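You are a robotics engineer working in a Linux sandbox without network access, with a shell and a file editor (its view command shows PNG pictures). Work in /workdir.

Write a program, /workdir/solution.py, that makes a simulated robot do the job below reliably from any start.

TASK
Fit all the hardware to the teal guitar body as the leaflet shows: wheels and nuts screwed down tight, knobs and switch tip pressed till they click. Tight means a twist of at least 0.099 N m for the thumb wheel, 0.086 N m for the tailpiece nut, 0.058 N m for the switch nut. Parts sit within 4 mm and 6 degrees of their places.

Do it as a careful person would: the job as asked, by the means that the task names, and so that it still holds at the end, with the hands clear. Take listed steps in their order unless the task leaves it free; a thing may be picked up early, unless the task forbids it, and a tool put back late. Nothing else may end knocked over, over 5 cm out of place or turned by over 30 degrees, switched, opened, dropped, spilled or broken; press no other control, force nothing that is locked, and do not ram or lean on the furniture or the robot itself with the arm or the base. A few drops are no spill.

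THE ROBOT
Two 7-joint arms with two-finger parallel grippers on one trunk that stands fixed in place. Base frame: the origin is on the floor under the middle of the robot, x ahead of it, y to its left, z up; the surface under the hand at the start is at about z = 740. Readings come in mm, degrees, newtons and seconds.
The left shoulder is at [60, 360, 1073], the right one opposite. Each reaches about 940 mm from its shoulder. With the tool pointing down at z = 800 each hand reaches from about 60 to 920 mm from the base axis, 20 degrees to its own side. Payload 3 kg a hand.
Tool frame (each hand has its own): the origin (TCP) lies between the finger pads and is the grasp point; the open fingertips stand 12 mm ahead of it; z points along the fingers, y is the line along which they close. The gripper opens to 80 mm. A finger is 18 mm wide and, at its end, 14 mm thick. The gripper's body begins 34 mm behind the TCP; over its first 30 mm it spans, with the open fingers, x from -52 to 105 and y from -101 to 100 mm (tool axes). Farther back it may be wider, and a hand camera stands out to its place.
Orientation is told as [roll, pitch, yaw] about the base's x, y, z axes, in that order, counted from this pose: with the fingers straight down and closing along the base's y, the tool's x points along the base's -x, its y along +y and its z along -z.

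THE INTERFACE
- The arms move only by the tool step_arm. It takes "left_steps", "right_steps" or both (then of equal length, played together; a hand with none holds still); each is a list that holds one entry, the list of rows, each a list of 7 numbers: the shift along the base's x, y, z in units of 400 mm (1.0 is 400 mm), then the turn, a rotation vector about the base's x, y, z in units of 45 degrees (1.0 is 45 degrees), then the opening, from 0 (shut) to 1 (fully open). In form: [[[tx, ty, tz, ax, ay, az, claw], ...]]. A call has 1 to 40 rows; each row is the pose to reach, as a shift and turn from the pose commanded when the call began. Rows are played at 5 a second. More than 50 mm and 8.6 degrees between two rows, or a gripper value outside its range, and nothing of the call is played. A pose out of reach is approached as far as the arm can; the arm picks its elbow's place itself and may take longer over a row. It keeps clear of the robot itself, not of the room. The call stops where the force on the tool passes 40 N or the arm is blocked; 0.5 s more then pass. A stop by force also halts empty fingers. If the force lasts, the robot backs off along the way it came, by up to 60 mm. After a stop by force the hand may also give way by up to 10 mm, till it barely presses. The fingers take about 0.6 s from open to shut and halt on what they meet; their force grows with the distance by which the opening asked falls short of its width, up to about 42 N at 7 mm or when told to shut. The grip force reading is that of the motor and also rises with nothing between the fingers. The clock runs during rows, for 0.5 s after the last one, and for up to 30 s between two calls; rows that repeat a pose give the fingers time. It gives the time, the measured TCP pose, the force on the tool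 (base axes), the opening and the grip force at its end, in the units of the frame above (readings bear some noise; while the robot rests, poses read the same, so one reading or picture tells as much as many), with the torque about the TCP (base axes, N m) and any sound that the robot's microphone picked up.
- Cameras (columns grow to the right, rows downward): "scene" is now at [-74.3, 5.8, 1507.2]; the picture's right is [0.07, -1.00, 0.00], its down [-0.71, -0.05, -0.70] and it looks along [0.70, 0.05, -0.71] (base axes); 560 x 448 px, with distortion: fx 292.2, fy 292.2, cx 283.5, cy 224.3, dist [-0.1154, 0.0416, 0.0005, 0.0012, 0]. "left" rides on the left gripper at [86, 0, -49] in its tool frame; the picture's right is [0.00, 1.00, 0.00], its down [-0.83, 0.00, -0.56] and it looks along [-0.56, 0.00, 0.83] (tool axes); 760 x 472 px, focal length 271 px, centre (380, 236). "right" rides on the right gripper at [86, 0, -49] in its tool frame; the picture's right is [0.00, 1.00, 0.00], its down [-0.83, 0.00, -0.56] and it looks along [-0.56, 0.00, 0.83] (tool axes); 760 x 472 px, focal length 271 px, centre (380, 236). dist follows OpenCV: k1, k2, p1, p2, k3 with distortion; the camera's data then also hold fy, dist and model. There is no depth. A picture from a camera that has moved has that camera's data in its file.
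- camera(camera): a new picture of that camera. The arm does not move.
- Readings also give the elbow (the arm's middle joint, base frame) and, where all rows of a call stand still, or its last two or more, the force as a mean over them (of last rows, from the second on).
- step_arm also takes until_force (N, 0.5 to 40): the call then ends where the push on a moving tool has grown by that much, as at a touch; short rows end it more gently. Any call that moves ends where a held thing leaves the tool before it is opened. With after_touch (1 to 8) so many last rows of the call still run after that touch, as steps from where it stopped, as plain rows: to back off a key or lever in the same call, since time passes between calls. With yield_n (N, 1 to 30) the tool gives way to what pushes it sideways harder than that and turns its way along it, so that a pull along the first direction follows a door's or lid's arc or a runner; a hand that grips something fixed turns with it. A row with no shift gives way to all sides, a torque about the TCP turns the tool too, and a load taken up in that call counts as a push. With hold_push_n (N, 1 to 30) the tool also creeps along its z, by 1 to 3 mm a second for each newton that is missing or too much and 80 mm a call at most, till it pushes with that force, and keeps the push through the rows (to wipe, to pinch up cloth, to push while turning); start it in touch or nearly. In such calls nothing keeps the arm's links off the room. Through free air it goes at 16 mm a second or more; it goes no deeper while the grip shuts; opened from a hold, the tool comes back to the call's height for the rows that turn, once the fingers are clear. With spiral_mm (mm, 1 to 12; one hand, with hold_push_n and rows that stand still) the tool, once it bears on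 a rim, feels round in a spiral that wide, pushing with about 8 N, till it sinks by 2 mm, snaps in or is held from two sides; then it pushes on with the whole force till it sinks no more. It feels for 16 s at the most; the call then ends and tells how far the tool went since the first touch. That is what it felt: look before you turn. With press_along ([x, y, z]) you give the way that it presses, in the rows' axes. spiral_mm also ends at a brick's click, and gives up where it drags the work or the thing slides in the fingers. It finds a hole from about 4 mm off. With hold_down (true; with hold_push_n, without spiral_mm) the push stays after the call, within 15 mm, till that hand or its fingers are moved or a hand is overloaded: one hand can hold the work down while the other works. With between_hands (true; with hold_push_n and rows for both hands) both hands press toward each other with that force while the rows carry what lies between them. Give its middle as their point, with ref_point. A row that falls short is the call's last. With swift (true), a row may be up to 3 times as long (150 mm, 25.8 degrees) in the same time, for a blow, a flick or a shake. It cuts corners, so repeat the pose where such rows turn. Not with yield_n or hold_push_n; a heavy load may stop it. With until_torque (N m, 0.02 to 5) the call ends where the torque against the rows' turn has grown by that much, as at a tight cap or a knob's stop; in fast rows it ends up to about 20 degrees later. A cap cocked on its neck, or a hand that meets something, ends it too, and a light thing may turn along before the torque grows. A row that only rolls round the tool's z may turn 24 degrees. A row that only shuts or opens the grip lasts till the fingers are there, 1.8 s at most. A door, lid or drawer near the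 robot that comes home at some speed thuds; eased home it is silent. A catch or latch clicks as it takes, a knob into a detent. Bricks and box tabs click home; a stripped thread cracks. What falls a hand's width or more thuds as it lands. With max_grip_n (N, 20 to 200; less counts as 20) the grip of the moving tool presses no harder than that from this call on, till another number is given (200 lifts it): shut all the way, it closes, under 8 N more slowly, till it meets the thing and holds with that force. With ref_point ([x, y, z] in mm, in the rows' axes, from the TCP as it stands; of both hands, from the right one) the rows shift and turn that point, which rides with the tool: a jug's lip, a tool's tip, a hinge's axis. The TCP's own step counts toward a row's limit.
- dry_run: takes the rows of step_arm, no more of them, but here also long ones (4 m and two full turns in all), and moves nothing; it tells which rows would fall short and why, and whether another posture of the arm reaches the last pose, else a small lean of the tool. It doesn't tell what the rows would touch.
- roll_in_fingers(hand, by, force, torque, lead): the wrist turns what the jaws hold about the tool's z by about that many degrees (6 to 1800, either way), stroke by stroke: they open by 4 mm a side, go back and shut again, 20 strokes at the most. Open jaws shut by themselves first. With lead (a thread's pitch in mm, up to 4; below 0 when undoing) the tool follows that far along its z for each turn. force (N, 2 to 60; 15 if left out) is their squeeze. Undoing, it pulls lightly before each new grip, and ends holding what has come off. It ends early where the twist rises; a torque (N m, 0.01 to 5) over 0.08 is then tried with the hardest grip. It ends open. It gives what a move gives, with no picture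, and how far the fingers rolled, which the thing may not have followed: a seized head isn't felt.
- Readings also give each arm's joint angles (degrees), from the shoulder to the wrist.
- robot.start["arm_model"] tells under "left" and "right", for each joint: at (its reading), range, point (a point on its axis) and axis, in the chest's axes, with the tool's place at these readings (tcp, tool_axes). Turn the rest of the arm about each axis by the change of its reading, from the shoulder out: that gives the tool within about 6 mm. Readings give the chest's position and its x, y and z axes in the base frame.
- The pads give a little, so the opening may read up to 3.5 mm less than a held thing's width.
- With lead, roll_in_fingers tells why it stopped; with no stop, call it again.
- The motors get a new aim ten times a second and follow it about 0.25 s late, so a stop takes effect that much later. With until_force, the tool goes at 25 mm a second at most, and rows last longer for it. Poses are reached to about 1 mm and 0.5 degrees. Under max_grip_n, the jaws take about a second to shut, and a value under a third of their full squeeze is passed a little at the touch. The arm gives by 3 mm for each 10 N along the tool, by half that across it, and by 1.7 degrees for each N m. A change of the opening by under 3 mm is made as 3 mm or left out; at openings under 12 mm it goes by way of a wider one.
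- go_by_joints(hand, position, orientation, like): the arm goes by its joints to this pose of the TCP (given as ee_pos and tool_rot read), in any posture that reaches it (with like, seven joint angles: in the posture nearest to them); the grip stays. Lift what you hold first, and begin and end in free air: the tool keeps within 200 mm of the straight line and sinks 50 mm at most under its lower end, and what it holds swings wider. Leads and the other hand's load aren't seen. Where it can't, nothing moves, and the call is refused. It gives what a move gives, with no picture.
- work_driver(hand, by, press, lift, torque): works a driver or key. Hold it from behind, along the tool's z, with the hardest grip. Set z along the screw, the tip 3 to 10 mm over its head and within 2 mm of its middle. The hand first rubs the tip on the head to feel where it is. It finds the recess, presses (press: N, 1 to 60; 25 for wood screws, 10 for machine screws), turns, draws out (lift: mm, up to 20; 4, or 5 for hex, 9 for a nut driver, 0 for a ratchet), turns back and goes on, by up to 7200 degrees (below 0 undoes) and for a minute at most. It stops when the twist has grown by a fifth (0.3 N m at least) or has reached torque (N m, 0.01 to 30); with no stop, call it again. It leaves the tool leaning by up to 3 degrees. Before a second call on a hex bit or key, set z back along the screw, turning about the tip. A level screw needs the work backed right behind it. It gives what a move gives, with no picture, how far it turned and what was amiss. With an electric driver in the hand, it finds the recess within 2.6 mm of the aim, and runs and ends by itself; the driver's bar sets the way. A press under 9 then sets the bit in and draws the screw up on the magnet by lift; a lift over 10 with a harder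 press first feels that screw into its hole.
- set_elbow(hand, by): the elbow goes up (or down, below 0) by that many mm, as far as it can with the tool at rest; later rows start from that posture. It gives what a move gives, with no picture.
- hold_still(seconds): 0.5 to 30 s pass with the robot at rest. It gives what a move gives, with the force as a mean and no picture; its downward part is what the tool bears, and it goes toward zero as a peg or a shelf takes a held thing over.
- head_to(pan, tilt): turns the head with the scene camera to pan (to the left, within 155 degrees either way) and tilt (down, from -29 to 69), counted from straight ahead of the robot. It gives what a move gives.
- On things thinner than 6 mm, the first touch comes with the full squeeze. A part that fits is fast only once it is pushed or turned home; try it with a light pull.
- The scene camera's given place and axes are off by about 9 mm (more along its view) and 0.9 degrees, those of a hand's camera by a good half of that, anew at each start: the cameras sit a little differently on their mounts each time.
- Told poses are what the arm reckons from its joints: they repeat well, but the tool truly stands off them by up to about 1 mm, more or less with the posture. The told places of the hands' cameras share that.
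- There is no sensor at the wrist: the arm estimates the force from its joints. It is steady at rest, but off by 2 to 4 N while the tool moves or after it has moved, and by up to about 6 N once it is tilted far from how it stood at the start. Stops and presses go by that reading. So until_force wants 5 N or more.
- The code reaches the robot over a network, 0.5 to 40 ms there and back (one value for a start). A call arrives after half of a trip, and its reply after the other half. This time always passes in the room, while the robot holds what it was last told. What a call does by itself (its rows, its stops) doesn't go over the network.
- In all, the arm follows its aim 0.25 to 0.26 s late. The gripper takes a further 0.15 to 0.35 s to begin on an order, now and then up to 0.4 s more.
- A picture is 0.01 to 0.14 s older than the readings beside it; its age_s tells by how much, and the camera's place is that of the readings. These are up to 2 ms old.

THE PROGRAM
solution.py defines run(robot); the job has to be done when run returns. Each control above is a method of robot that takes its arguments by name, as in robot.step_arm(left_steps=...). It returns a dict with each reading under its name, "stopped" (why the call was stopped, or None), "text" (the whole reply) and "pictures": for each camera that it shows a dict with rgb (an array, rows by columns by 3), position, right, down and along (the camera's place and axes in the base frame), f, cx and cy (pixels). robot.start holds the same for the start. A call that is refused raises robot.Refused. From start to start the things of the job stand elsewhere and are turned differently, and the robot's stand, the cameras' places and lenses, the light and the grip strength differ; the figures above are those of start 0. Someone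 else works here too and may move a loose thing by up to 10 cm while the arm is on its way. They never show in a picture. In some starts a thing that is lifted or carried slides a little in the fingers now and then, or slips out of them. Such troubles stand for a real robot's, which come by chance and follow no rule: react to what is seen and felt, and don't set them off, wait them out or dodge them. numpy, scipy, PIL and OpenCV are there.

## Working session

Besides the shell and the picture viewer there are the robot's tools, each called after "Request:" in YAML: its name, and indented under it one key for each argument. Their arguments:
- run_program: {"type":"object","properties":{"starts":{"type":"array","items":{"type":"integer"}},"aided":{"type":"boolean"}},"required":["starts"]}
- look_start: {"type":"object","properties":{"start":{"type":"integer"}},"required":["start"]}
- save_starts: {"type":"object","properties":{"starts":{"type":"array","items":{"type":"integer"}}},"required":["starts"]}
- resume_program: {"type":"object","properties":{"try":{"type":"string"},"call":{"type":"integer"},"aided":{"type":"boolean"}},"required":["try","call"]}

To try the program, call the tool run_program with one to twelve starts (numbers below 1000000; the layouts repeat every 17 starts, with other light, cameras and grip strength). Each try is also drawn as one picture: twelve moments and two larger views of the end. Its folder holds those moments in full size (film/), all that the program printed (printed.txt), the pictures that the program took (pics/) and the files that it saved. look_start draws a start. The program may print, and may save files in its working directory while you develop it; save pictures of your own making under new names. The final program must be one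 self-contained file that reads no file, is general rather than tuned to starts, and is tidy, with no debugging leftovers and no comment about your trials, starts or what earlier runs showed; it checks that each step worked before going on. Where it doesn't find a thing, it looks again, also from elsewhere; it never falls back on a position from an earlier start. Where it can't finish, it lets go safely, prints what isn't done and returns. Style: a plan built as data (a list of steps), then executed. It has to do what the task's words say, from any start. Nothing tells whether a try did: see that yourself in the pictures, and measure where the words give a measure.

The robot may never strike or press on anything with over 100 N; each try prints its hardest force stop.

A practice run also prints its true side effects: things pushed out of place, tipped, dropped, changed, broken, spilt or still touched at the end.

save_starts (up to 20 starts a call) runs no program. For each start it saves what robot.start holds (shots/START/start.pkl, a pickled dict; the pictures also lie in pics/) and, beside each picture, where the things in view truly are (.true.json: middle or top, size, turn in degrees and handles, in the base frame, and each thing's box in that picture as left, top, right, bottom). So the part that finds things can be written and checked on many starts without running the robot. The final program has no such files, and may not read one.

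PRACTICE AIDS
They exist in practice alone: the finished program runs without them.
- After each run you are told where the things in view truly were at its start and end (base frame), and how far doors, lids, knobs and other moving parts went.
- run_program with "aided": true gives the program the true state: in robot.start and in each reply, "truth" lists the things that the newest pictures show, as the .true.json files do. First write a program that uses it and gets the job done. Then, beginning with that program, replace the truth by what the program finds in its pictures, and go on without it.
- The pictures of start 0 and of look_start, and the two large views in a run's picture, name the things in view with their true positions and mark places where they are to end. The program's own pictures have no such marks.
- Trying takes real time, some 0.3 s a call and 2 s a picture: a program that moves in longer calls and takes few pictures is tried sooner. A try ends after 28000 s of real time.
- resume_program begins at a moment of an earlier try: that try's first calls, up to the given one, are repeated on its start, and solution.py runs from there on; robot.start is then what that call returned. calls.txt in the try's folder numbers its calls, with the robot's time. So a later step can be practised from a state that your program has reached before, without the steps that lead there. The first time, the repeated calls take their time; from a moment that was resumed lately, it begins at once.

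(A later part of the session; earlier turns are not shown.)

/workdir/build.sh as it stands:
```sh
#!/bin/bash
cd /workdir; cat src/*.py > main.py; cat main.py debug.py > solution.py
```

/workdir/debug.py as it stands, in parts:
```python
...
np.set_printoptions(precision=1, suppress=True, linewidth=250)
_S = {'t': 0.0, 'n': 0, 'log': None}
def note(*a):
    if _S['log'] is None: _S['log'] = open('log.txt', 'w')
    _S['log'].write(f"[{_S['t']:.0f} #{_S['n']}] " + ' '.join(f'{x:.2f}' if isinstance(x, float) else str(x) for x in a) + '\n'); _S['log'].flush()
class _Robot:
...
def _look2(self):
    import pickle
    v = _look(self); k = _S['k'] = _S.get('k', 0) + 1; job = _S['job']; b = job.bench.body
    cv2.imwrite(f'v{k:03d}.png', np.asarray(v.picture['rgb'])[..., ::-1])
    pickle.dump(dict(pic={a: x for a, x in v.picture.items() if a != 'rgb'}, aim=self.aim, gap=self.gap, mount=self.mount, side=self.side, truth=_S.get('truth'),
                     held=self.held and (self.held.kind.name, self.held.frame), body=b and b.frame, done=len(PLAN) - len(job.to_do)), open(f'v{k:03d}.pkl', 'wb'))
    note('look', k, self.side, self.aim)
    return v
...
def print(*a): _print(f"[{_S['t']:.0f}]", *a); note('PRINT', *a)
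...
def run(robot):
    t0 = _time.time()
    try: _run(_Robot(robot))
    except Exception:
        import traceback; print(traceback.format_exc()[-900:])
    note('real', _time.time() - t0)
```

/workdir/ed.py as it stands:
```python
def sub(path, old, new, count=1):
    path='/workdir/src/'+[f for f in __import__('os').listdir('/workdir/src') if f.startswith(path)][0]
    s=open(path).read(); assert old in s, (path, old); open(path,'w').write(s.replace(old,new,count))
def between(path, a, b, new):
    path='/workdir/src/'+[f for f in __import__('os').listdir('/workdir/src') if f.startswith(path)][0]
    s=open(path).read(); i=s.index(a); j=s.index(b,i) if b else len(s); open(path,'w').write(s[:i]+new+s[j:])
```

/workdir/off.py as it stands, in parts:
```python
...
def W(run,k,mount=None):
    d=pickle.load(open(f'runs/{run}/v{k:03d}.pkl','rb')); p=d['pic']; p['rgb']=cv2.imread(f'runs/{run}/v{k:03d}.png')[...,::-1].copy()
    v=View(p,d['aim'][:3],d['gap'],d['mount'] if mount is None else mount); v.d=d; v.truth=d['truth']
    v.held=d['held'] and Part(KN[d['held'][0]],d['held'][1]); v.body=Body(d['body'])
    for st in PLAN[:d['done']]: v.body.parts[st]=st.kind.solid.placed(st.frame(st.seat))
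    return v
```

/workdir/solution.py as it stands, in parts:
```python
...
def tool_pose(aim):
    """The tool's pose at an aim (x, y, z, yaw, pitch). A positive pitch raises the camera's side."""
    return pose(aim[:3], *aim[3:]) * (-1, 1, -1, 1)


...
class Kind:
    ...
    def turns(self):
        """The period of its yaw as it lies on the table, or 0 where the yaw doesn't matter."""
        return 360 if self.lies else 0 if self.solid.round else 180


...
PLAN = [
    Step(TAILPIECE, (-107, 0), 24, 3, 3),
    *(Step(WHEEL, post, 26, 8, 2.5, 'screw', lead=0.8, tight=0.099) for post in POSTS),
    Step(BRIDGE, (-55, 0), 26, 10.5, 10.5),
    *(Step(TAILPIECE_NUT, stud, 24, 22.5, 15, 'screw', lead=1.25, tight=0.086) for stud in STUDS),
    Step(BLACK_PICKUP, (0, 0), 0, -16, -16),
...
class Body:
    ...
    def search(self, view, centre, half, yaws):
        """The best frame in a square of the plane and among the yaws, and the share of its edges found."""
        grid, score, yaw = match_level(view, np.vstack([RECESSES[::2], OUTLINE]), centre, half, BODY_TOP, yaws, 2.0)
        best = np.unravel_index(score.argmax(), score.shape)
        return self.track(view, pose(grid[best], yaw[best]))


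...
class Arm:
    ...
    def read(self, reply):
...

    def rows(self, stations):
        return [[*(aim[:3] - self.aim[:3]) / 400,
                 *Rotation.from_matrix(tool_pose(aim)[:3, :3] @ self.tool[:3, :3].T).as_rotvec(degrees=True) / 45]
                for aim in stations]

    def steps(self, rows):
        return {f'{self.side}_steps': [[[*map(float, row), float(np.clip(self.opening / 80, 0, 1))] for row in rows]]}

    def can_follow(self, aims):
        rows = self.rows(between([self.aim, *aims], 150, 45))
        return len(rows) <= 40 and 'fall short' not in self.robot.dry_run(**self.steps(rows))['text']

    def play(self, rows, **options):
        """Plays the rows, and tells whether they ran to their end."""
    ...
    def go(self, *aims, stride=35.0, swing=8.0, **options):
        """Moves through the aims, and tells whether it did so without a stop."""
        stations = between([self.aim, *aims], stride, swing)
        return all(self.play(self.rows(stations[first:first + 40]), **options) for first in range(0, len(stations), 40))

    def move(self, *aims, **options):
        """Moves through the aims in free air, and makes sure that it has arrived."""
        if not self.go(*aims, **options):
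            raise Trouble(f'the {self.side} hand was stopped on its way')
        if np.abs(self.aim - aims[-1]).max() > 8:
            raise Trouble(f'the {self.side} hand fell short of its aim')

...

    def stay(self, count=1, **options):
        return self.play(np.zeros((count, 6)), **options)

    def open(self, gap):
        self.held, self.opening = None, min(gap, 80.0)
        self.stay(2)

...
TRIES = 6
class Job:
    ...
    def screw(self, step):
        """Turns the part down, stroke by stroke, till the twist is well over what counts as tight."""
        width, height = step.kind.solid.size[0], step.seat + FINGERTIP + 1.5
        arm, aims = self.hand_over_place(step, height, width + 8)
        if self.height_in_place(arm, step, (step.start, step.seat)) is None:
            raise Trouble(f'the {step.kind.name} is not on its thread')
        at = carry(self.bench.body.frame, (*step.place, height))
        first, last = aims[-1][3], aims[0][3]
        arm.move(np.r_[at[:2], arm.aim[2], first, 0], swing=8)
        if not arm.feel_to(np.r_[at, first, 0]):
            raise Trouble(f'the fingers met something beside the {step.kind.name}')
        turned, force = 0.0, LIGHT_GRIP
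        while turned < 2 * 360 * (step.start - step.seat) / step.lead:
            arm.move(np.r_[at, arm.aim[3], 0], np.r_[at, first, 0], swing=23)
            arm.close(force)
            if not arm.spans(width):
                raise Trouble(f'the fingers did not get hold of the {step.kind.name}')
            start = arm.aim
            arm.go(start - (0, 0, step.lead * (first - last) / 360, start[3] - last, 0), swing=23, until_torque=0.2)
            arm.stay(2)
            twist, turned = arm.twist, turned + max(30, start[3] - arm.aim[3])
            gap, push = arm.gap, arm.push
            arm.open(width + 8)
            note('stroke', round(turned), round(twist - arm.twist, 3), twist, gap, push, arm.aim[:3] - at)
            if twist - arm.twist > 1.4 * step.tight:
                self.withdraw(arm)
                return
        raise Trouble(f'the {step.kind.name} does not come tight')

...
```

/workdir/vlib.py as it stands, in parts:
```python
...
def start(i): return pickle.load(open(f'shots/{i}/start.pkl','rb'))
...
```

```bash
cd /workdir && head -60 runs/016_start2/log.txt | cut -c1-260; grep real runs/016*/log.txt
```

```text
[12 #10] look 1 left [455.1  -4.8 923.1   0.    0. ]
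[16 #14] look 2 left [455.   -5.5 923.5 -90.1   0.1]
[16 #14] calibrated left [-0.1  1.6  5.6 -0.6 -0.1  0.1] 0.90 [459.7 -10.5 782.2] -90.02
[26 #20] look 3 right [461.4 -10.5 922.2   0.1   0. ]
[30 #24] look 4 right [459.2  -9.5 924.   89.7   0. ]
[30 #24] calibrated right [ 0.7 -3.6 -0.4 -0.8 -0.   0.1] 0.88 [459.8 -10.4 782.1] -89.98
[35 #28] look 5 right [ 376.8 -149.7  928.9    0.2   24.9]
[38 #32] look 6 right [ 449.4 -361.3  994.3    0.    20. ]
[45 #38] look 7 left [376.7 129.7 929.1  -0.1  24.8]
[48 #42] look 8 left [449.4 339.9 994.5   0.5  20. ]
[48 #42] room 252.30 [ 638.3 -111.7] -2.53 0.92
[58 #46] look 9 left [620.3 339.  970.8  -0.2   0. ]
[58 #46] stock [('bridge', 739.0, 208.0, 745.0, 0.97), ('pickup ring', 635.0, 397.0, 744.0, 0.95), ('pickup ring', 498.0, 422.0, 744.0, 0.95), ('tailpiece', 590.0, 280.0, 746.0, 0.9), ('black pickup', 353.0, 411.0, 755.0, 0.9), ('gold pickup', 410.0, 268.0, 75
[89 #52] look 10 right [ 620.6 -360.6  970.3   -0.     0.1]
[89 #52] stock [('bridge', 739.0, 208.0, 745.0, 0.97), ('pickup ring', 635.0, 397.0, 744.0, 0.95), ('pickup ring', 498.0, 422.0, 744.0, 0.95), ('switch ring', 383.0, -282.0, 759.0, 0.92), ('tailpiece', 590.0, 280.0, 746.0, 0.9), ('black pickup', 353.0, 411.0, 
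[89 #52] way tailpiece [589.8 280.  746. ] left Grip(turn=0, pitch=0, skew=0, along=0, room=7) None
[121 #59] look 11 left [589.8 279.2 795.5  39.4   0.3]
[121 #59] inspect tailpiece [589.4 279.8 746.2] [-0.4 -0.2  0.2] [('tailpiece', 0.92), ('bridge', 0.37)]
[125 #61] took tailpiece [-0.2 -0.1 -0.5 -0.1 -0.1] 17.40
[129 #66] look 12 left [459.3  96.7 837.    0.1   0. ]
[129 #66] hold 0.92 [-0.1  0.1  0.2] [-0.  -0.2 -0.3] 17.40
[129 #66] track [459.2 -10.3 782.5] -90.02 0.86
[134 #69] lowered True 2.85 [-0.1  0.3 -0.2 -0.3  0. ] -0.10
[140 #75] look 13 left [459.2  96.5 836.8 -66.5   0. ]
[140 #75] track [459.4 -10.8 782.2] -90.04 0.87
[140 #75] in place tailpiece 0.88 [-0.6 -0.5  3. ]
[140 #75] DONE tailpiece
[140 #75] way thumb wheel [ 577.  -326.3  744. ] right Grip(turn=0, pitch=0, skew=0, along=0, room=7) None
[152 #82] look 14 right [ 577.2 -325.1  794.6   -0.     0. ]
[152 #82] inspect thumb wheel [ 576.9 -326.5  744. ] [-0.1 -0.2 -0. ] [('thumb wheel', 0.71), ('tailpiece nut', 0.0), ('switch nut', 0.0), ('cream knob', 0.0), ('black knob', 0.0)]
[156 #84] took thumb wheel [ 0.4 -0.   0.  -0.1  0. ] 20.80
[158 #86]    > dry_run right hand would fall short: row 5, 6 (row 5: joint 7 at its end (1 is at the shoulder); short by 9.0 mm and 45.0 degrees; another posture of the arm reaches the last pos
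[158 #87]    > dry_run right hand would fall short: row 6, 7, 8 (row 6: joint 7 at its end (1 is at the shoulder); short by 8.0 mm and 45.0 degrees; another posture of the arm reaches the last 
[158 #88]    > dry_run right hand would fall short: row 6, 7, 8 (row 6: joint 7 at its end (1 is at the shoulder); short by 8.0 mm and 45.0 degrees; another posture of the arm reaches the last 
[158 #89]    > dry_run right hand would fall short: row 7, 8, 9 (row 7: joint 7 at its end (1 is at the shoulder); short by 8.0 mm and 48.0 degrees; another posture of the arm reaches the last 
[158 #90]    > dry_run right hand would fall short: row 9, 10 (row 9: joint 7 at its end (1 is at the shoulder); short by 1.0 mm and 53.0 degrees; another posture of the arm reaches the last po
[158 #91]    > dry_run right hand would fall short: row 9, 10 (row 9: joint 7 at its end (1 is at the shoulder); short by 1.0 mm and 53.0 degrees; another posture of the arm reaches the last po
[158 #92]    > dry_run right hand would fall short: row 10, 11 (row 10: joint 7 at its end (1 is at the shoulder); short by 3.0 mm and 53.0 degrees; another posture of the arm reaches the last 
[158 #93]    > dry_run right hand would fall short: row 5, 6 (row 5: joint 7 at its end (1 is at the shoulder); short by 9.0 mm and 45.0 degrees; another posture of the arm reaches the last pos
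[158 #94]    > dry_run right hand would fall short: row 6, 7, 8 (row 6: joint 7 at its end (1 is at the shoulder); short by 8.0 mm and 45.0 degrees; another posture of the arm reaches the last 
[158 #95]    > dry_run right hand would fall short: row 6, 7, 8 (row 6: joint 7 at its end (1 is at the shoulder); short by 8.0 mm and 45.0 degrees; another posture of the arm reaches the last 
[158 #96]    > dry_run right hand would fall short: row 7, 8, 9 (row 7: joint 7 at its end (1 is at the shoulder); short by 8.0 mm and 48.0 degrees; another posture of the arm reaches the last 
[158 #97]    > dry_run right hand would fall short: row 7, 8, 9, 10 (row 7: joint 7 at its end (1 is at the shoulder); short by 9.0 mm and 55.0 degrees; another posture of the arm reaches the l
[158 #98]    > dry_run right hand would fall short: row 9, 10 (row 9: joint 7 at its end (1 is at the shoulder); short by 1.0 mm and 53.0 degrees; another posture of the arm reaches the last po
[158 #99]    > dry_run right hand would fall short: row 9, 10 (row 9: joint 7 at its end (1 is at the shoulder); short by 1.0 mm and 53.0 degrees; another posture of the arm reaches the last po
[158 #100]    > dry_run right hand would fall short: row 10, 11 (row 10: joint 7 at its end (1 is at the shoulder); short by 3.0 mm and 53.0 degrees; another posture of the arm reaches the last 
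[158 #101]    > dry_run right hand would fall short: row 10, 11 (row 10: joint 7 at its end (1 is at the shoulder); short by 5.0 mm and 54.0 degrees; another posture of the arm reaches the last 
[158 #102]    > dry_run right hand would fall short: row 5, 8, 9, 10 (row 5: joint 7 at its end (1 is at the shoulder); short by 1.0 mm and 8.0 degrees; another posture of the arm reaches the la
[158 #103]    > dry_run right hand would fall short: row 5, 8, 9, 10 (row 5: joint 7 at its end (1 is at the shoulder); short by 1.0 mm and 7.0 degrees; another posture of the arm reaches the la
[158 #104]    > dry_run right hand would fall short: row 5, 8, 9, 10 (row 5: joint 7 at its end (1 is at the shoulder); short by 2.0 mm and 6.0 degrees; another posture of the arm reaches the la
[158 #105]    > dry_run right hand would fall short: row 5, 8, 9, 10, 11 (row 5: joint 7 at its end (1 is at the shoulder); short by 1.0 mm and 7.0 degrees; another posture of the arm reaches th
[158 #105] PRINT thumb wheel: no way is clear for the right hand; looking again
[172 #114] look 15 right [ 530.1 -245.   917.5    0.2    9.9]
[174 #118] look 16 right [ 601.5 -345.1  888.6    0.    24.9]
[174 #118] stock [('bridge', 739.0, 208.0, 745.0, 0.97), ('pickup ring', 635.0, 397.0, 744.0, 0.95), ('pickup ring', 498.0, 422.0, 744.0, 0.95), ('switch ring', 383.0, -282.0, 759.0, 0.92), ('black pickup', 353.0, 411.0, 755.0, 0.9), ('tailpiece nut', 388.0, -
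[182 #122] look 17 right [466.4 -10.2 909.3  -0.1   9.9]
[182 #122] body anew [459.9 -10.4 782.3] -89.96 0.90
[182 #122] stock [('bridge', 739.0, 208.0, 745.0, 0.97), ('pickup ring', 635.0, 397.0, 744.0, 0.95), ('pickup ring', 498.0, 422.0, 744.0, 0.95), ('switch ring', 383.0, -282.0, 759.0, 0.92), ('black pickup', 353.0, 411.0, 755.0, 0.9), ('tailpiece nut', 388.0, -
[187 #126] look 18 right [496.8  44.3 836.4  15.8   0. ]
[187 #126] track [459.7 -10.3 782.2] -90.00 0.89
runs/016_start2/log.txt:[484 #469] real 1384.36
runs/016_start3/log.txt:[496 #481] real 1547.59
runs/016_start4/log.txt:[642 #571] real 1841.53
runs/016_start6/log.txt:[485 #482] real 1435.15
```

```bash
cd /workdir && sed -n 17,60p runs/016_start4/log.txt | cut -c1-220
```

```text
[124 #59] look 11 left [768.1 159.1 795.6  16.7   0.1]
[124 #59] inspect tailpiece [781.5 162.9 746.3] [-0.7 -0.3  0.3] [('tailpiece', 0.83), ('bridge', 0.24)]
[128 #61] took tailpiece [ 0.1 -0.4 -0.4 -0.1  0.1] 17.60
[140 #71] look 12 left [609.  335.6 916.7   0.    9.6]
[143 #75] look 13 left [680.5 236.2 889.4   0.4  25.1]
[143 #75] stock [('bridge', 773.0, 389.0, 745.0, 0.91), ('pickup ring', 385.0, 276.0, 744.0, 0.89), ('switch ring', 405.0, -400.0, 759.0, 0.86), ('black pickup', 405.0, 350.0, 755.0, 0.82), ('pickup ring', 434.0, 481.0, 
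[143 #75] way tailpiece [642.9 286.1 745.9] left Grip(turn=0, pitch=0, skew=0, along=0, room=7) None
[152 #80] look 14 left [643.5 286.7 795.    0.1   0.1]
[152 #80] inspect tailpiece [643.1 285.9 746. ] [ 0.2 -0.2  0.1] [('tailpiece', 0.85), ('bridge', 0.23)]
[156 #82] took tailpiece [-0.5  0.4  0.6  0.1  0.2] 17.60
[157 #83]    > step_arm stopped in row 4 (left hand): the held thing left the tool; the commanded pose is now the measured one
[157 #83] PRINT tailpiece: the tailpiece has left the fingers; looking again
[161 #88] look 15 left [502.7  10.4 909.6  -0.1  10. ]
[161 #88] body anew [495.7  11.1 782.3] -83.52 0.83
[161 #88] stock [('bridge', 773.0, 389.0, 745.0, 0.91), ('pickup ring', 385.0, 276.0, 744.0, 0.89), ('switch ring', 405.0, -400.0, 759.0, 0.86), ('black pickup', 405.0, 350.0, 755.0, 0.82), ('pickup ring', 434.0, 481.0, 
[168 #92] look 16 left [483.8 117.5 836.  -62.8   0.1]
[168 #92] track [496.1  11.2 782.6] -83.51 0.80
[168 #92] in place tailpiece 0.27 [0.4 0.  3. ]
[170 #96] look 17 left [483.7 117.6 836.3 -26.8   0.2]
[170 #96] track [496.   11.3 782.7] -83.56 0.82
[170 #96] in place tailpiece 0.28 [ 0.4 -0.2  2.7]
[174 #100] look 18 left [483.5 117.2 836.   45.2  -0.4]
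[174 #100] track [495.9  10.8 782.5] -83.56 0.87
[174 #100] in place tailpiece 0.29 [-0.   0.1  3.1]
[177 #104] look 19 left [608.6 335.1 916.4   0.3   9.9]
[181 #108] look 20 left [680.2 236.1 889.1   0.   24.9]
[181 #108] stock [('bridge', 773.0, 389.0, 745.0, 0.9), ('pickup ring', 385.0, 276.0, 744.0, 0.89), ('switch ring', 405.0, -400.0, 759.0, 0.86), ('black pickup', 405.0, 350.0, 755.0, 0.82), ('pickup ring', 434.0, 481.0, 
[181 #108] way tailpiece [642.5 302.9 746. ] left Grip(turn=0, pitch=0, skew=0, along=0, room=7) None
[190 #113] look 21 left [642.4 303.2 795.3   4.4   0.1]
[190 #113] inspect tailpiece [642.7 303.  746.1] [0.2 0.1 0.1] [('tailpiece', 0.87), ('bridge', 0.36)]
[194 #115] took tailpiece [ 0.6 -0.9  0.3  0.   0.1] 17.60
[198 #120] look 22 left [484.7 117.4 837.4   6.5   0. ]
[198 #120] hold 0.87 [ 0.1  0.  -0.2] [-0.  -0.3 -0.2] 17.60
[198 #120] track [495.9  10.8 782.4] -83.54 0.80
[203 #123] lowered True 2.97 [ 0.3  0.5 -0.   0.   0. ] -1.00
[209 #129] look 23 left [483.6 116.8 836.1 -62.8   0. ]
[209 #129] track [496.1  10.9 782.5] -83.49 0.81
[209 #129] in place tailpiece 0.76 [-1.1 -0.1  3.6]
[209 #129] DONE tailpiece
[209 #129] way thumb wheel [ 495.1 -247.6  744. ] right Grip(turn=15, pitch=0, skew=0, along=0, room=7) None
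[221 #136] look 24 right [ 495.7 -247.2  794.    15.     0.3]
[221 #136] inspect thumb wheel [ 494.7 -247.5  744. ] [-0.4  0.1  0. ] [('thumb wheel', 0.6), ('tailpiece nut', 0.0), ('switch nut', 0.0), ('cream knob', 0.0), ('black knob', 0.0)]
[225 #138] took thumb wheel [-0.4  0.6  0.6  0.  -0.2] 20.60
[227 #140]    > dry_run right hand would fall short: row 5 (row 5: joint 7 at its end (1 is at the shoulder); short by 5.0 mm and 27.0 degrees; another posture of the arm reaches the last pose)
```

```bash
cd /workdir && ls runs/016_start2 | head -20; sed -n 80,90p runs/016_start2/calls.txt | cut -c1-700; grep -n "joint angles" -r runs/016_start2/*.txt | head -3; python - <<'E'
import vlib
s=vlib.start(2)
for side in ('left','right'):
    m=s['arm_model'][side]
    print(side, m if not isinstance(m,dict) else {k:v for k,v in m.items()})
E
```

```text
calls.txt
film
film.png
log.txt
pics
printed.txt
solution.py
v001.pkl
v001.png
v002.pkl
v002.png
v003.pkl
v003.png
v004.pkl
v004.png
v005.pkl
v005.png
v006.pkl
v006.png
v007.pkl
80 151.0 s step_arm
81 151.7 s step_arm
82 151.7 s camera
83 154.4 s step_arm
84 156.3 s step_arm
85 158.1 s step_arm
86 158.4 s dry_run
87 158.5 s dry_run
88 158.6 s dry_run
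89 158.8 s dry_run
90 159.0 s dry_run
left {'at': [21.08, -8.04, 5.35, 123.41, 0.81, 64.59, 26.0], 'range': [[-164.0, 164.0], [-99.0, 99.0], [-164.0, 164.0], [6.0, 174.0], [-164.0, 164.0], [-33.0, 179.0], [-209.0, 119.0]], 'point': [[60.0, 360.0, 0.0], [60.0, 360.0, 0.0], [18.8, 375.9, 312.9], [91.9, 339.5, 324.4], [434.9, 170.7, 234.2], [434.9, 170.7, 234.2], [514.0, 132.1, 127.2]], 'axis': [[0.0, 0.0, -1.0], [0.3596, 0.9331, 0.0], [0.1305, -0.0503, -0.9902], [0.4441, 0.8959, 0.013], [-0.8118, 0.3962, 0.429], [0.4387, 0.8986, 0.0002], [-0.0002, -0.0001, 1.0]], 'slides': [False, False, False, False, False, False, False], 'tcp': [514.0, 132.1, 27.2], 'tool_axes': [[-1.0, 0.0004, -0.0002], [0.0004, 1.0, 0.0001], [0.0002, 0.0001, -1.0]]}
right {'at': [-1.0, -4.22, 0.62, 136.07, 0.06, 48.17, -0.47], 'range': [[-164.0, 164.0], [-99.0, 99.0], [-164.0, 164.0], [6.0, 174.0], [-164.0, 164.0], [-33.0, 179.0], [-209.0, 119.0]], 'point': [[60.0, -360.0, 0.0], [60.0, -360.0, 0.0], [36.7, -359.6, 315.1], [119.0, -360.1, 321.2], [460.1, -362.6, 126.5], [460.1, -362.6, 126.5], [548.1, -363.2, 19.5]], 'axis': [[0.0, 0.0, 1.0], [0.0174, 0.9998, 0.0], [-0.0736, 0.0013, 0.9973], [0.0066, 1.0, -0.0008], [0.745, -0.0055, -0.6671], [0.0073, 1.0, 0.0], [-0.0003, 0.0, -1.0]], 'slides': [False, False, False, False, False, False, False], 'tcp': [548.0, -363.2, -80.5], 'tool_axes': [[-1.0, -0.0008, 0.0003], [-0.0008, 1.0, 0.0], [-0.0003, 0.0, -1.0]]}
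```

```bash
cd /workdir && for d in runs/011_start2 runs/011_start16 runs/012_start3 runs/013_start3 runs/014_start2 runs/015_start2 runs/016_start2; do echo $d $(tail -1 $d/calls.txt) $(ls -l --time-style=full-iso $d | awk '{print $7}' | sort | sed -n '2p;$p' | cut -c1-8); done; ls -l --time-style=full-iso runs/016_start2/v0*.png | awk '{print $7,$9}' | cut -c1-8,19- | head -20; nproc; uptime
```

```text
runs/011_start2 16 19.6 s camera 00:00:00 07:11:31
runs/011_start16 16 19.1 s camera 00:00:00 07:11:28
runs/012_start3 23 40.6 s camera 00:00:00 07:16:41
runs/013_start3 23 7.2 s step_arm 00:00:00 07:46:35
runs/014_start2 34 61.9 s step_arm 00:00:00 08:06:48
runs/015_start2 17 25.4 s camera 00:00:00 08:08:44
runs/016_start2 469 483.5 s step_arm 00:00:00 08:34:32
08:11:00 runs/016_start2/v001.png
08:11:08 runs/016_start2/v002.png
08:11:27 runs/016_start2/v003.png
08:11:36 runs/016_start2/v004.png
08:11:49 runs/016_start2/v005.png
08:11:55 runs/016_start2/v006.png
08:12:09 runs/016_start2/v007.png
08:12:15 runs/016_start2/v008.png
08:12:47 runs/016_start2/v009.png
08:14:19 runs/016_start2/v010.png
08:15:45 runs/016_start2/v011.png
08:16:01 runs/016_start2/v012.png
08:16:23 runs/016_start2/v013.png
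08:16:45 runs/016_start2/v014.png
08:18:13 runs/016_start2/v015.png
08:18:18 runs/016_start2/v016.png
08:18:36 runs/016_start2/v017.png
08:18:47 runs/016_start2/v018.png
08:18:53 runs/016_start2/v019.png
08:19:01 runs/016_start2/v020.png
2
 08:42:59 up  2:38,  0 users,  load average: 0.37, 0.30, 0.46
```

```bash
cd /workdir && grep -h "stopped\|short" runs/016_start*/log.txt | grep -v dry_run | cut -c1-200 | head; grep -h "inspect\|in place\|hold\|track\|took" runs/016_start[36]/log.txt | cut -c1-150 | head -50
```

```text
[157 #83]    > step_arm stopped in row 4 (left hand): the held thing left the tool; the commanded pose is now the measured one
[164 #111]    > step_arm stopped in row 18 (right hand): the force on the tool changed by as much as was asked; the commanded pose now lies on the row's line, as far along as the tool got
[276 #245]    > step_arm stopped in row 18 (right hand): the force on the tool changed by as much as was asked; the commanded pose now lies on the row's line, as far along as the tool got
[119 #59] inspect tailpiece [670.4 338.8 745.8] [-0.  -0.1 -0. ] [('tailpiece', 0.96), ('bridge', 0.36)]
[123 #61] took tailpiece [-0.5  0.3  0.8 -0.  -0.1] 17.50
[127 #66] hold 0.94 [-0.2  0.1 -0.2] [-0. -0.  0.] 17.50
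[127 #66] track [497.1 -15.4 782.3] -90.88 0.88
[138 #75] track [497.  -15.4 782.1] -90.88 0.81
[138 #75] in place tailpiece 0.85 [ 0.2 -0.3  2.8]
[149 #82] inspect thumb wheel [ 724.9 -463.3  744. ] [ 0.   0.1 -0. ] [('thumb wheel', 0.72), ('tailpiece nut', 0.0), ('switch nut', 0.0), ('cream kno
[153 #84] took thumb wheel [ 0.3 -0.1  0.2 -0.2  0.1] 20.50
[185 #128] track [497.9 -15.3 782.1] -90.77 0.88
[185 #128] in place thumb wheel 0.33 [-0.   0.1  8.6]
[187 #132] track [497.6 -15.3 782.3] -90.83 0.90
[187 #132] in place thumb wheel 0.32 [-0.2  0.   8.2]
[191 #136] track [497.7 -15.2 782.1] -90.75 0.90
[191 #136] in place thumb wheel 0.28 [-0.2 -0.   2.7]
[205 #149] inspect thumb wheel [ 641.5 -439.3  744. ] [-0.1  0.3 -0. ] [('thumb wheel', 0.7), ('tailpiece nut', 0.0), ('switch nut', 0.0), ('cream kno
[210 #151] took thumb wheel [ 0.3 -0.2  0.  -0.2 -0.4] 20.80
[242 #195] track [497.7 -15.3 782.1] -90.79 0.88
[242 #195] in place thumb wheel 0.33 [-0.3  0.   8.7]
[244 #199] track [497.7 -15.3 782.1] -90.83 0.90
[244 #199] in place thumb wheel 0.28 [-0.   0.1  2.5]
[248 #203] track [497.6 -15.1 782.3] -90.73 0.90
[248 #203] in place thumb wheel 0.29 [-0.1  0.1  8.2]
[265 #216] inspect thumb wheel [ 641.9 -440.   744. ] [-0.4  0.1  0. ] [('thumb wheel', 0.75), ('tailpiece nut', 0.0), ('switch nut', 0.0), ('cream kn
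[269 #218] took thumb wheel [-0.3  0.8  0.1  0.4  0.1] 20.80
[298 #262] track [497.9 -15.3 782.2] -90.75 0.87
[298 #262] in place thumb wheel 0.28 [-0.2  0.1  8.2]
[301 #266] track [497.8 -15.2 782.1] -90.82 0.90
[301 #266] in place thumb wheel 0.28 [-0.1  0.2  8.4]
[304 #270] track [497.6 -15.1 782.2] -90.77 0.90
[304 #270] in place thumb wheel 0.29 [-0.2 -0.1  8.3]
[321 #283] inspect thumb wheel [ 642.6 -439.9  743.9] [ 0.3 -0.  -0. ] [('thumb wheel', 0.74), ('tailpiece nut', 0.0), ('switch nut', 0.0), ('cream kn
[325 #285] took thumb wheel [-0.4  0.5 -0.5  0.   0.1] 21.10
[357 #329] track [497.7 -15.3 782.3] -90.76 0.88
[357 #329] in place thumb wheel 0.22 [-0.1 -0.   2.5]
[360 #333] track [497.7 -15.4 782.1] -90.84 0.90
[360 #333] in place thumb wheel 0.33 [0.1 0.  2.5]
[363 #337] track [497.6 -15.2 782.1] -90.75 0.89
[363 #337] in place thumb wheel 0.26 [-0.1  0.   7.9]
[380 #350] inspect thumb wheel [ 640.8 -439.5  743.9] [-0.2  0.  -0. ] [('thumb wheel', 0.7), ('tailpiece nut', 0.0), ('switch nut', 0.0), ('cream kno
[384 #352] took thumb wheel [ 0.   0.6  0.  -0.   0.3] 21.10
[416 #396] track [497.5 -15.2 782.3] -90.75 0.88
[416 #396] in place thumb wheel 0.25 [-0.3  0.1  2.7]
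[419 #400] track [497.9 -15.4 782.2] -90.84 0.91
[419 #400] in place thumb wheel 0.29 [-0.3  0.1  8.2]
[422 #404] track [497.4 -15.3 782.4] -90.74 0.91
[422 #404] in place thumb wheel 0.27 [-0.2 -0.   8. ]
[439 #417] inspect thumb wheel [ 642.8 -440.4  743.9] [0.1 0.1 0. ] [('thumb wheel', 0.65), ('tailpiece nut', 0.0), ('switch nut', 0.0), ('cream knob'
[443 #419] took thumb wheel [-0.   0.1  0.1  0.1 -0.1] 20.80
[475 #463] track [498.  -15.5 782.2] -90.77 0.88
[475 #463] in place thumb wheel 0.25 [-0.1  0.1  3. ]
```

```bash
cd /workdir
python - <<'E'
from ed import *
between('50','    def rows(self, stations):','    def steps(self, rows):','''    def rows(self, stations):
        """The rows that lead to the stations. A turn of over 180 degrees keeps its sense."""
        rows = []
        for aim in stations:
            turn = Rotation.from_matrix(tool_pose(aim)[:3, :3] @ self.tool[:3, :3].T).as_rotvec(degrees=True)
            if abs(aim[3] - self.aim[3]) > 150 and turn[2] * (aim[3] - self.aim[3]) < 0:
                turn *= 1 - 360 / np.linalg.norm(turn)
            rows.append([*(aim[:3] - self.aim[:3]) / 400, *turn / 45])
        return rows

''')
sub('50','''stations[first:first + 40]), **options) for first in range(0, len(stations), 40))''','''stations[first:first + 25]), **options) for first in range(0, len(stations), 25))''')
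sub('50','''    def stay(self, count=1''','''    def roll(self, by, sink=0.0, **options):
        """Turns the upright hand about its own axis, and lets it sink as it turns."""
        last = np.r_[0, 0, -sink / 400, -self.tool[:3, 2] * by / 45]
        return self.play(np.linspace(0, last, int(abs(by) / 23) + 2)[1:], **options)

    def stay(self, count=1''')
sub('70','''            arm.move(np.r_[at, arm.aim[3], 0], np.r_[at, first, 0], swing=23)
''','''            arm.roll(first - arm.aim[3])
            arm.move(np.r_[at, first, 0])
''')
sub('70','''            start = arm.aim
            arm.go(start - (0, 0, step.lead * (first - last) / 360, start[3] - last, 0), swing=23, until_torque=0.2)
''','''            start = arm.aim
            arm.roll(last - first, step.lead * (first - last) / 360, until_torque=0.2)
''')
s=open('debug.py').read()
s=s.replace('''f"[{_S['t']:.0f} #{_S['n']}] "''','''f"[{_S['t']:.0f} #{_S['n']} r{_time.time() - _S['t0']:.0f}] "''').replace("_S = {'t': 0.0,","_S = {'t0': _time.time(), 't': 0.0,")
s=s.replace('''    t0 = _time.time()
''','''    import os, re
    global TRIES
    t0 = _time.time(); note('cwd', os.getcwd())
    m = re.search(r'start(\\d+)', os.getcwd())
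    if m and int(m[1]) in SUBSETS: PLAN[:] = [PLAN[i] for i in SUBSETS[int(m[1])]]; TRIES = 2
''')
s=s.replace("_S = {","SUBSETS = {}\n_S = {",1)
s=s.replace("done=len(PLAN) - len(job.to_do)","done=[_PLAN.index(st) for st in PLAN if st not in job.to_do]").replace("SUBSETS = {}\n","SUBSETS = {}\n_PLAN = list(PLAN)\n")
open('debug.py','w').write(s)
s=open('off.py').read()
s=s.replace("for st in PLAN[:d['done']]:","for st in (PLAN[:d['done']] if isinstance(d['done'],int) else [PLAN[i] for i in d['done']]):")
open('off.py','w').write(s)
E
./build.sh; cat >> solution.py <<'E'
SUBSETS = {2: [1, 2, 3, 6, 8], 3: [0, 4, 7, 9], 4: [10, 11, 12], 6: [13, 15, 12]}
E
(while true; do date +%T; top -bn1 | sed -n '8,13p' | awk '{print $9,$10,$12}' | tr '\n' ';'; echo; sleep 60; done > /tmp/top.log 2>&1 &)
```

```text
(no output)
```

Request:
run_program:
  starts: [2,3,4,6]
  aided: true

```text
start 2: the program ran to its end; ended at 1096 s after 763 calls; force stops 0; side effects: none; picture: runs/017_start2/film.png
truly, at the start (base frame, mm): guitar body middle [459.0, -15.0, 775.0], turned -90.0 degrees; gold pickup middle [410.0, 268.0, 755.0], turned 178.0 degrees; pickup ring middle [497.0, 422.0, 744.0], turned -26.0 degrees; black pickup middle [352.0, 410.0, 755.0], turned 42.0 degrees; pickup ring middle [635.0, 397.0, 744.0], turned -161.0 degrees; guitar bridge middle [739.0, 208.0, 747.0], turned -18.0 degrees; tailpiece middle [589.0, 280.0, 746.0], turned 129.0 degrees; switch ring middle [383.0, -282.0, 759.0], turned -66.0 degrees; thumb wheel middle [279.0, -95.0, 744.0], turned -26.0 degrees; tailpiece nut middle [519.0, -340.0, 745.0], turned -180.0 degrees; thumb wheel middle [577.0, -327.0, 744.0], turned 6.0 degrees; tailpiece nut middle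 [389.0, -339.0, 745.0], turned -11.0 degrees; cream knob middle [447.0, -462.0, 748.0], turned 131.0 degrees; cream knob middle [450.0, -273.0, 748.0], turned -87.0 degrees; black knob middle [470.0, -337.0, 748.0], turned 56.0 degrees; black knob middle [456.0, -391.0, 748.0], turned -22.0 degrees
truly, at the end (base frame, mm): guitar body middle [458.0, -16.0, 775.0], turned -90.0 degrees; gold pickup middle [410.0, 268.0, 755.0], turned 178.0 degrees; pickup ring middle [497.0, 422.0, 744.0], turned -26.0 degrees; black pickup middle [352.0, 410.0, 755.0], turned 42.0 degrees; pickup ring middle [635.0, 397.0, 744.0], turned -161.0 degrees; guitar bridge middle [739.0, 208.0, 747.0], turned -18.0 degrees; tailpiece middle [589.0, 280.0, 746.0], turned 129.0 degrees; switch ring middle [383.0, -282.0, 759.0], turned -66.0 degrees; thumb wheel middle [422.0, 44.0, 789.0], turned -101.0 degrees; tailpiece nut middle [519.0, -340.0, 745.0], turned -180.0 degrees; thumb wheel middle [496.0, 44.0, 789.0], turned -127.0 degrees; tailpiece nut middle [389.0, -339.0, 745.0], turned -11.0 degrees; cream knob middle [447.0, -462.0, 748.0], turned 131.0 degrees; cream knob middle [450.0, -273.0, 748.0], turned -87.0 degrees; black knob middle [470.0, -337.0, 748.0], turned 56.0 degrees; black knob middle [456.0, -391.0, 748.0], turned -22.0 degrees
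[612] thumb wheel: the thumb wheel does not come tight; looking again
[1085] thumb wheel: the thumb wheel does not come tight; looking again
[1091] Stopping: the thumb wheel could not be fitted.
[1096] Not done: thumb wheel, bridge, black pickup, pickup ring

start 3: the program ran to its end; ended at 358 s after 249 calls; force stops 0; side effects: none; picture: runs/017_start3/film.png
truly, at the start (base frame, mm): guitar body middle [497.0, -20.0, 775.0], turned -91.0 degrees; gold pickup middle [421.0, 232.0, 755.0], turned -155.0 degrees; pickup ring middle [523.0, 453.0, 744.0], turned -2.0 degrees; black pickup middle [343.0, 373.0, 755.0], turned 61.0 degrees; pickup ring middle [470.0, 352.0, 744.0], turned -74.0 degrees; guitar bridge middle [687.0, 244.0, 747.0], turned -68.0 degrees; tailpiece middle [671.0, 340.0, 746.0], turned 52.0 degrees; switch ring middle [430.0, -417.0, 759.0], turned -81.0 degrees; thumb wheel middle [725.0, -464.0, 744.0], turned 95.0 degrees; tailpiece nut middle [559.0, -434.0, 745.0], turned -154.0 degrees; thumb wheel middle [352.0, -336.0, 744.0], turned -75.0 degrees; tailpiece nut middle [603.0, -379.0, 745.0], turned -18.0 degrees; cream knob middle [416.0, -268.0, 748.0], turned -99.0 degrees; cream knob middle [362.0, -401.0, 748.0], turned -24.0 degrees; black knob middle [525.0, -297.0, 748.0], turned 83.0 degrees; black knob middle [712.0, -347.0, 748.0], turned -19.0 degrees
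truly, at the end (base frame, mm): guitar body middle [497.0, -20.0, 775.0], turned -91.0 degrees; gold pickup middle [496.0, -98.0, 781.0], turned -91.0 degrees; pickup ring middle [523.0, 453.0, 744.0], turned -2.0 degrees; black pickup middle [343.0, 373.0, 755.0], turned 61.0 degrees; pickup ring middle [497.0, -97.0, 786.0], turned -91.0 degrees; guitar bridge middle [687.0, 244.0, 747.0], turned -68.0 degrees; tailpiece middle [499.0, 91.0, 791.0], turned 88.0 degrees; switch ring middle [430.0, -417.0, 759.0], turned -81.0 degrees; thumb wheel middle [725.0, -464.0, 744.0], turned 95.0 degrees; tailpiece nut middle [559.0, -434.0, 745.0], turned -154.0 degrees; thumb wheel middle [352.0, -336.0, 744.0], turned -75.0 degrees; tailpiece nut middle [540.0, 91.0, 802.0], turned -165.0 degrees; cream knob middle [416.0, -268.0, 748.0], turned -99.0 degrees; cream knob middle [362.0, -401.0, 748.0], turned -24.0 degrees; black knob middle [525.0, -297.0, 748.0], turned 83.0 degrees; black knob middle [712.0, -347.0, 748.0], turned -19.0 degrees
[358] All the hardware is fitted.

start 4: the program ran to its end; ended at 506 s after 335 calls; force stops 0; side effects: none; picture: runs/017_start4/film.png
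truly, at the start (base frame, mm): guitar body middle [495.0, 6.0, 775.0], turned -84.0 degrees; gold pickup middle [557.0, 365.0, 755.0], turned 154.0 degrees; pickup ring middle [385.0, 276.0, 744.0], turned 93.0 degrees; black pickup middle [405.0, 350.0, 755.0], turned -92.0 degrees; pickup ring middle [434.0, 481.0, 744.0], turned -106.0 degrees; guitar bridge middle [773.0, 388.0, 747.0], turned 43.0 degrees; tailpiece middle [782.0, 163.0, 746.0], turned 107.0 degrees; switch ring middle [405.0, -399.0, 759.0], turned -79.0 degrees; thumb wheel middle [494.0, -247.0, 744.0], turned -55.0 degrees; tailpiece nut middle [382.0, -281.0, 745.0], turned -139.0 degrees; thumb wheel middle [539.0, -422.0, 744.0], turned 138.0 degrees; tailpiece nut middle [447.0, -285.0, 745.0], turned 139.0 degrees; cream knob middle [476.0, -377.0, 748.0], turned -112.0 degrees; cream knob middle [618.0, -384.0, 748.0], turned 16.0 degrees; black knob middle [555.0, -327.0, 748.0], turned 90.0 degrees; black knob middle [615.0, -254.0, 748.0], turned 81.0 degrees
truly, at the end (base frame, mm): guitar body middle [495.0, 5.0, 775.0], turned -84.0 degrees; gold pickup middle [557.0, 365.0, 755.0], turned 154.0 degrees; pickup ring middle [385.0, 276.0, 744.0], turned 93.0 degrees; black pickup middle [405.0, 350.0, 755.0], turned -92.0 degrees; pickup ring middle [434.0, 481.0, 744.0], turned -106.0 degrees; guitar bridge middle [773.0, 388.0, 747.0], turned 43.0 degrees; tailpiece middle [782.0, 163.0, 746.0], turned 107.0 degrees; switch ring middle [594.0, -106.0, 783.0], turned 12.0 degrees; thumb wheel middle [494.0, -247.0, 744.0], turned -55.0 degrees; tailpiece nut middle [382.0, -281.0, 745.0], turned -139.0 degrees; thumb wheel middle [539.0, -422.0, 744.0], turned 138.0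 degrees; tailpiece nut middle [447.0, -285.0, 745.0], turned 139.0 degrees; cream knob middle [476.0, -377.0, 748.0], turned -112.0 degrees; cream knob middle [618.0, -384.0, 748.0], turned 16.0 degrees; black knob middle [555.0, -327.0, 748.0], turned 90.0 degrees; black knob middle [615.0, -254.0, 748.0], turned 81.0 degrees
[506] All the hardware is fitted.

start 6: the program ran to its end; ended at 236 s after 185 calls; force stops 0; side effects: none; picture: runs/017_start6/film.png
truly, at the start (base frame, mm): guitar body middle [478.0, -62.0, 775.0], turned -91.0 degrees; gold pickup middle [395.0, 270.0, 755.0], turned 12.0 degrees; pickup ring middle [454.0, 359.0, 744.0], turned 90.0 degrees; black pickup middle [322.0, 393.0, 755.0], turned -76.0 degrees; pickup ring middle [638.0, 287.0, 744.0], turned 142.0 degrees; guitar bridge middle [521.0, 233.0, 747.0], turned 127.0 degrees; tailpiece middle [753.0, 271.0, 746.0], turned -108.0 degrees; switch ring middle [376.0, -453.0, 759.0], turned -73.0 degrees; thumb wheel middle [477.0, -303.0, 744.0], turned 18.0 degrees; tailpiece nut middle [338.0, -311.0, 745.0], turned 111.0 degrees; thumb wheel middle [328.0, -513.0, 744.0], turned 4.0 degrees; tailpiece nut middle [268.0, -101.0, 745.0], turned 128.0 degrees; cream knob middle [286.0, -203.0, 748.0], turned 92.0 degrees; cream knob middle [452.0, -416.0, 748.0], turned -104.0 degrees; black knob middle [345.0, -368.0, 748.0], turned -64.0 degrees; black knob middle [673.0, -420.0, 748.0], turned -40.0 degrees
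truly, at the end (base frame, mm): guitar body middle [478.0, -62.0, 775.0], turned -91.0 degrees; gold pickup middle [395.0, 270.0, 755.0], turned 12.0 degrees; pickup ring middle [454.0, 359.0, 744.0], turned 90.0 degrees; black pickup middle [322.0, 393.0, 755.0], turned -76.0 degrees; pickup ring middle [638.0, 287.0, 744.0], turned 142.0 degrees; guitar bridge middle [521.0, 233.0, 747.0], turned 127.0 degrees; tailpiece middle [753.0, 271.0, 746.0], turned -108.0 degrees; switch ring middle [376.0, -453.0, 759.0], turned -73.0 degrees; thumb wheel middle [477.0, -303.0, 744.0], turned 18.0 degrees; tailpiece nut middle [338.0, -311.0, 745.0], turned 111.0 degrees; thumb wheel middle [328.0, -513.0, 744.0], turned 4.0 degrees; tailpiece nut middle [268.0, -101.0, 745.0], turned 128.0 degrees; cream knob middle [286.0, -203.0, 748.0], turned 92.0 degrees; cream knob middle [384.0, -23.0, 793.0], turned -105.0 degrees; black knob middle [345.0, -368.0, 748.0], turned -64.0 degrees; black knob middle [356.0, 22.0, 793.0], turned 23.0 degrees
[236] All the hardware is fitted.
```

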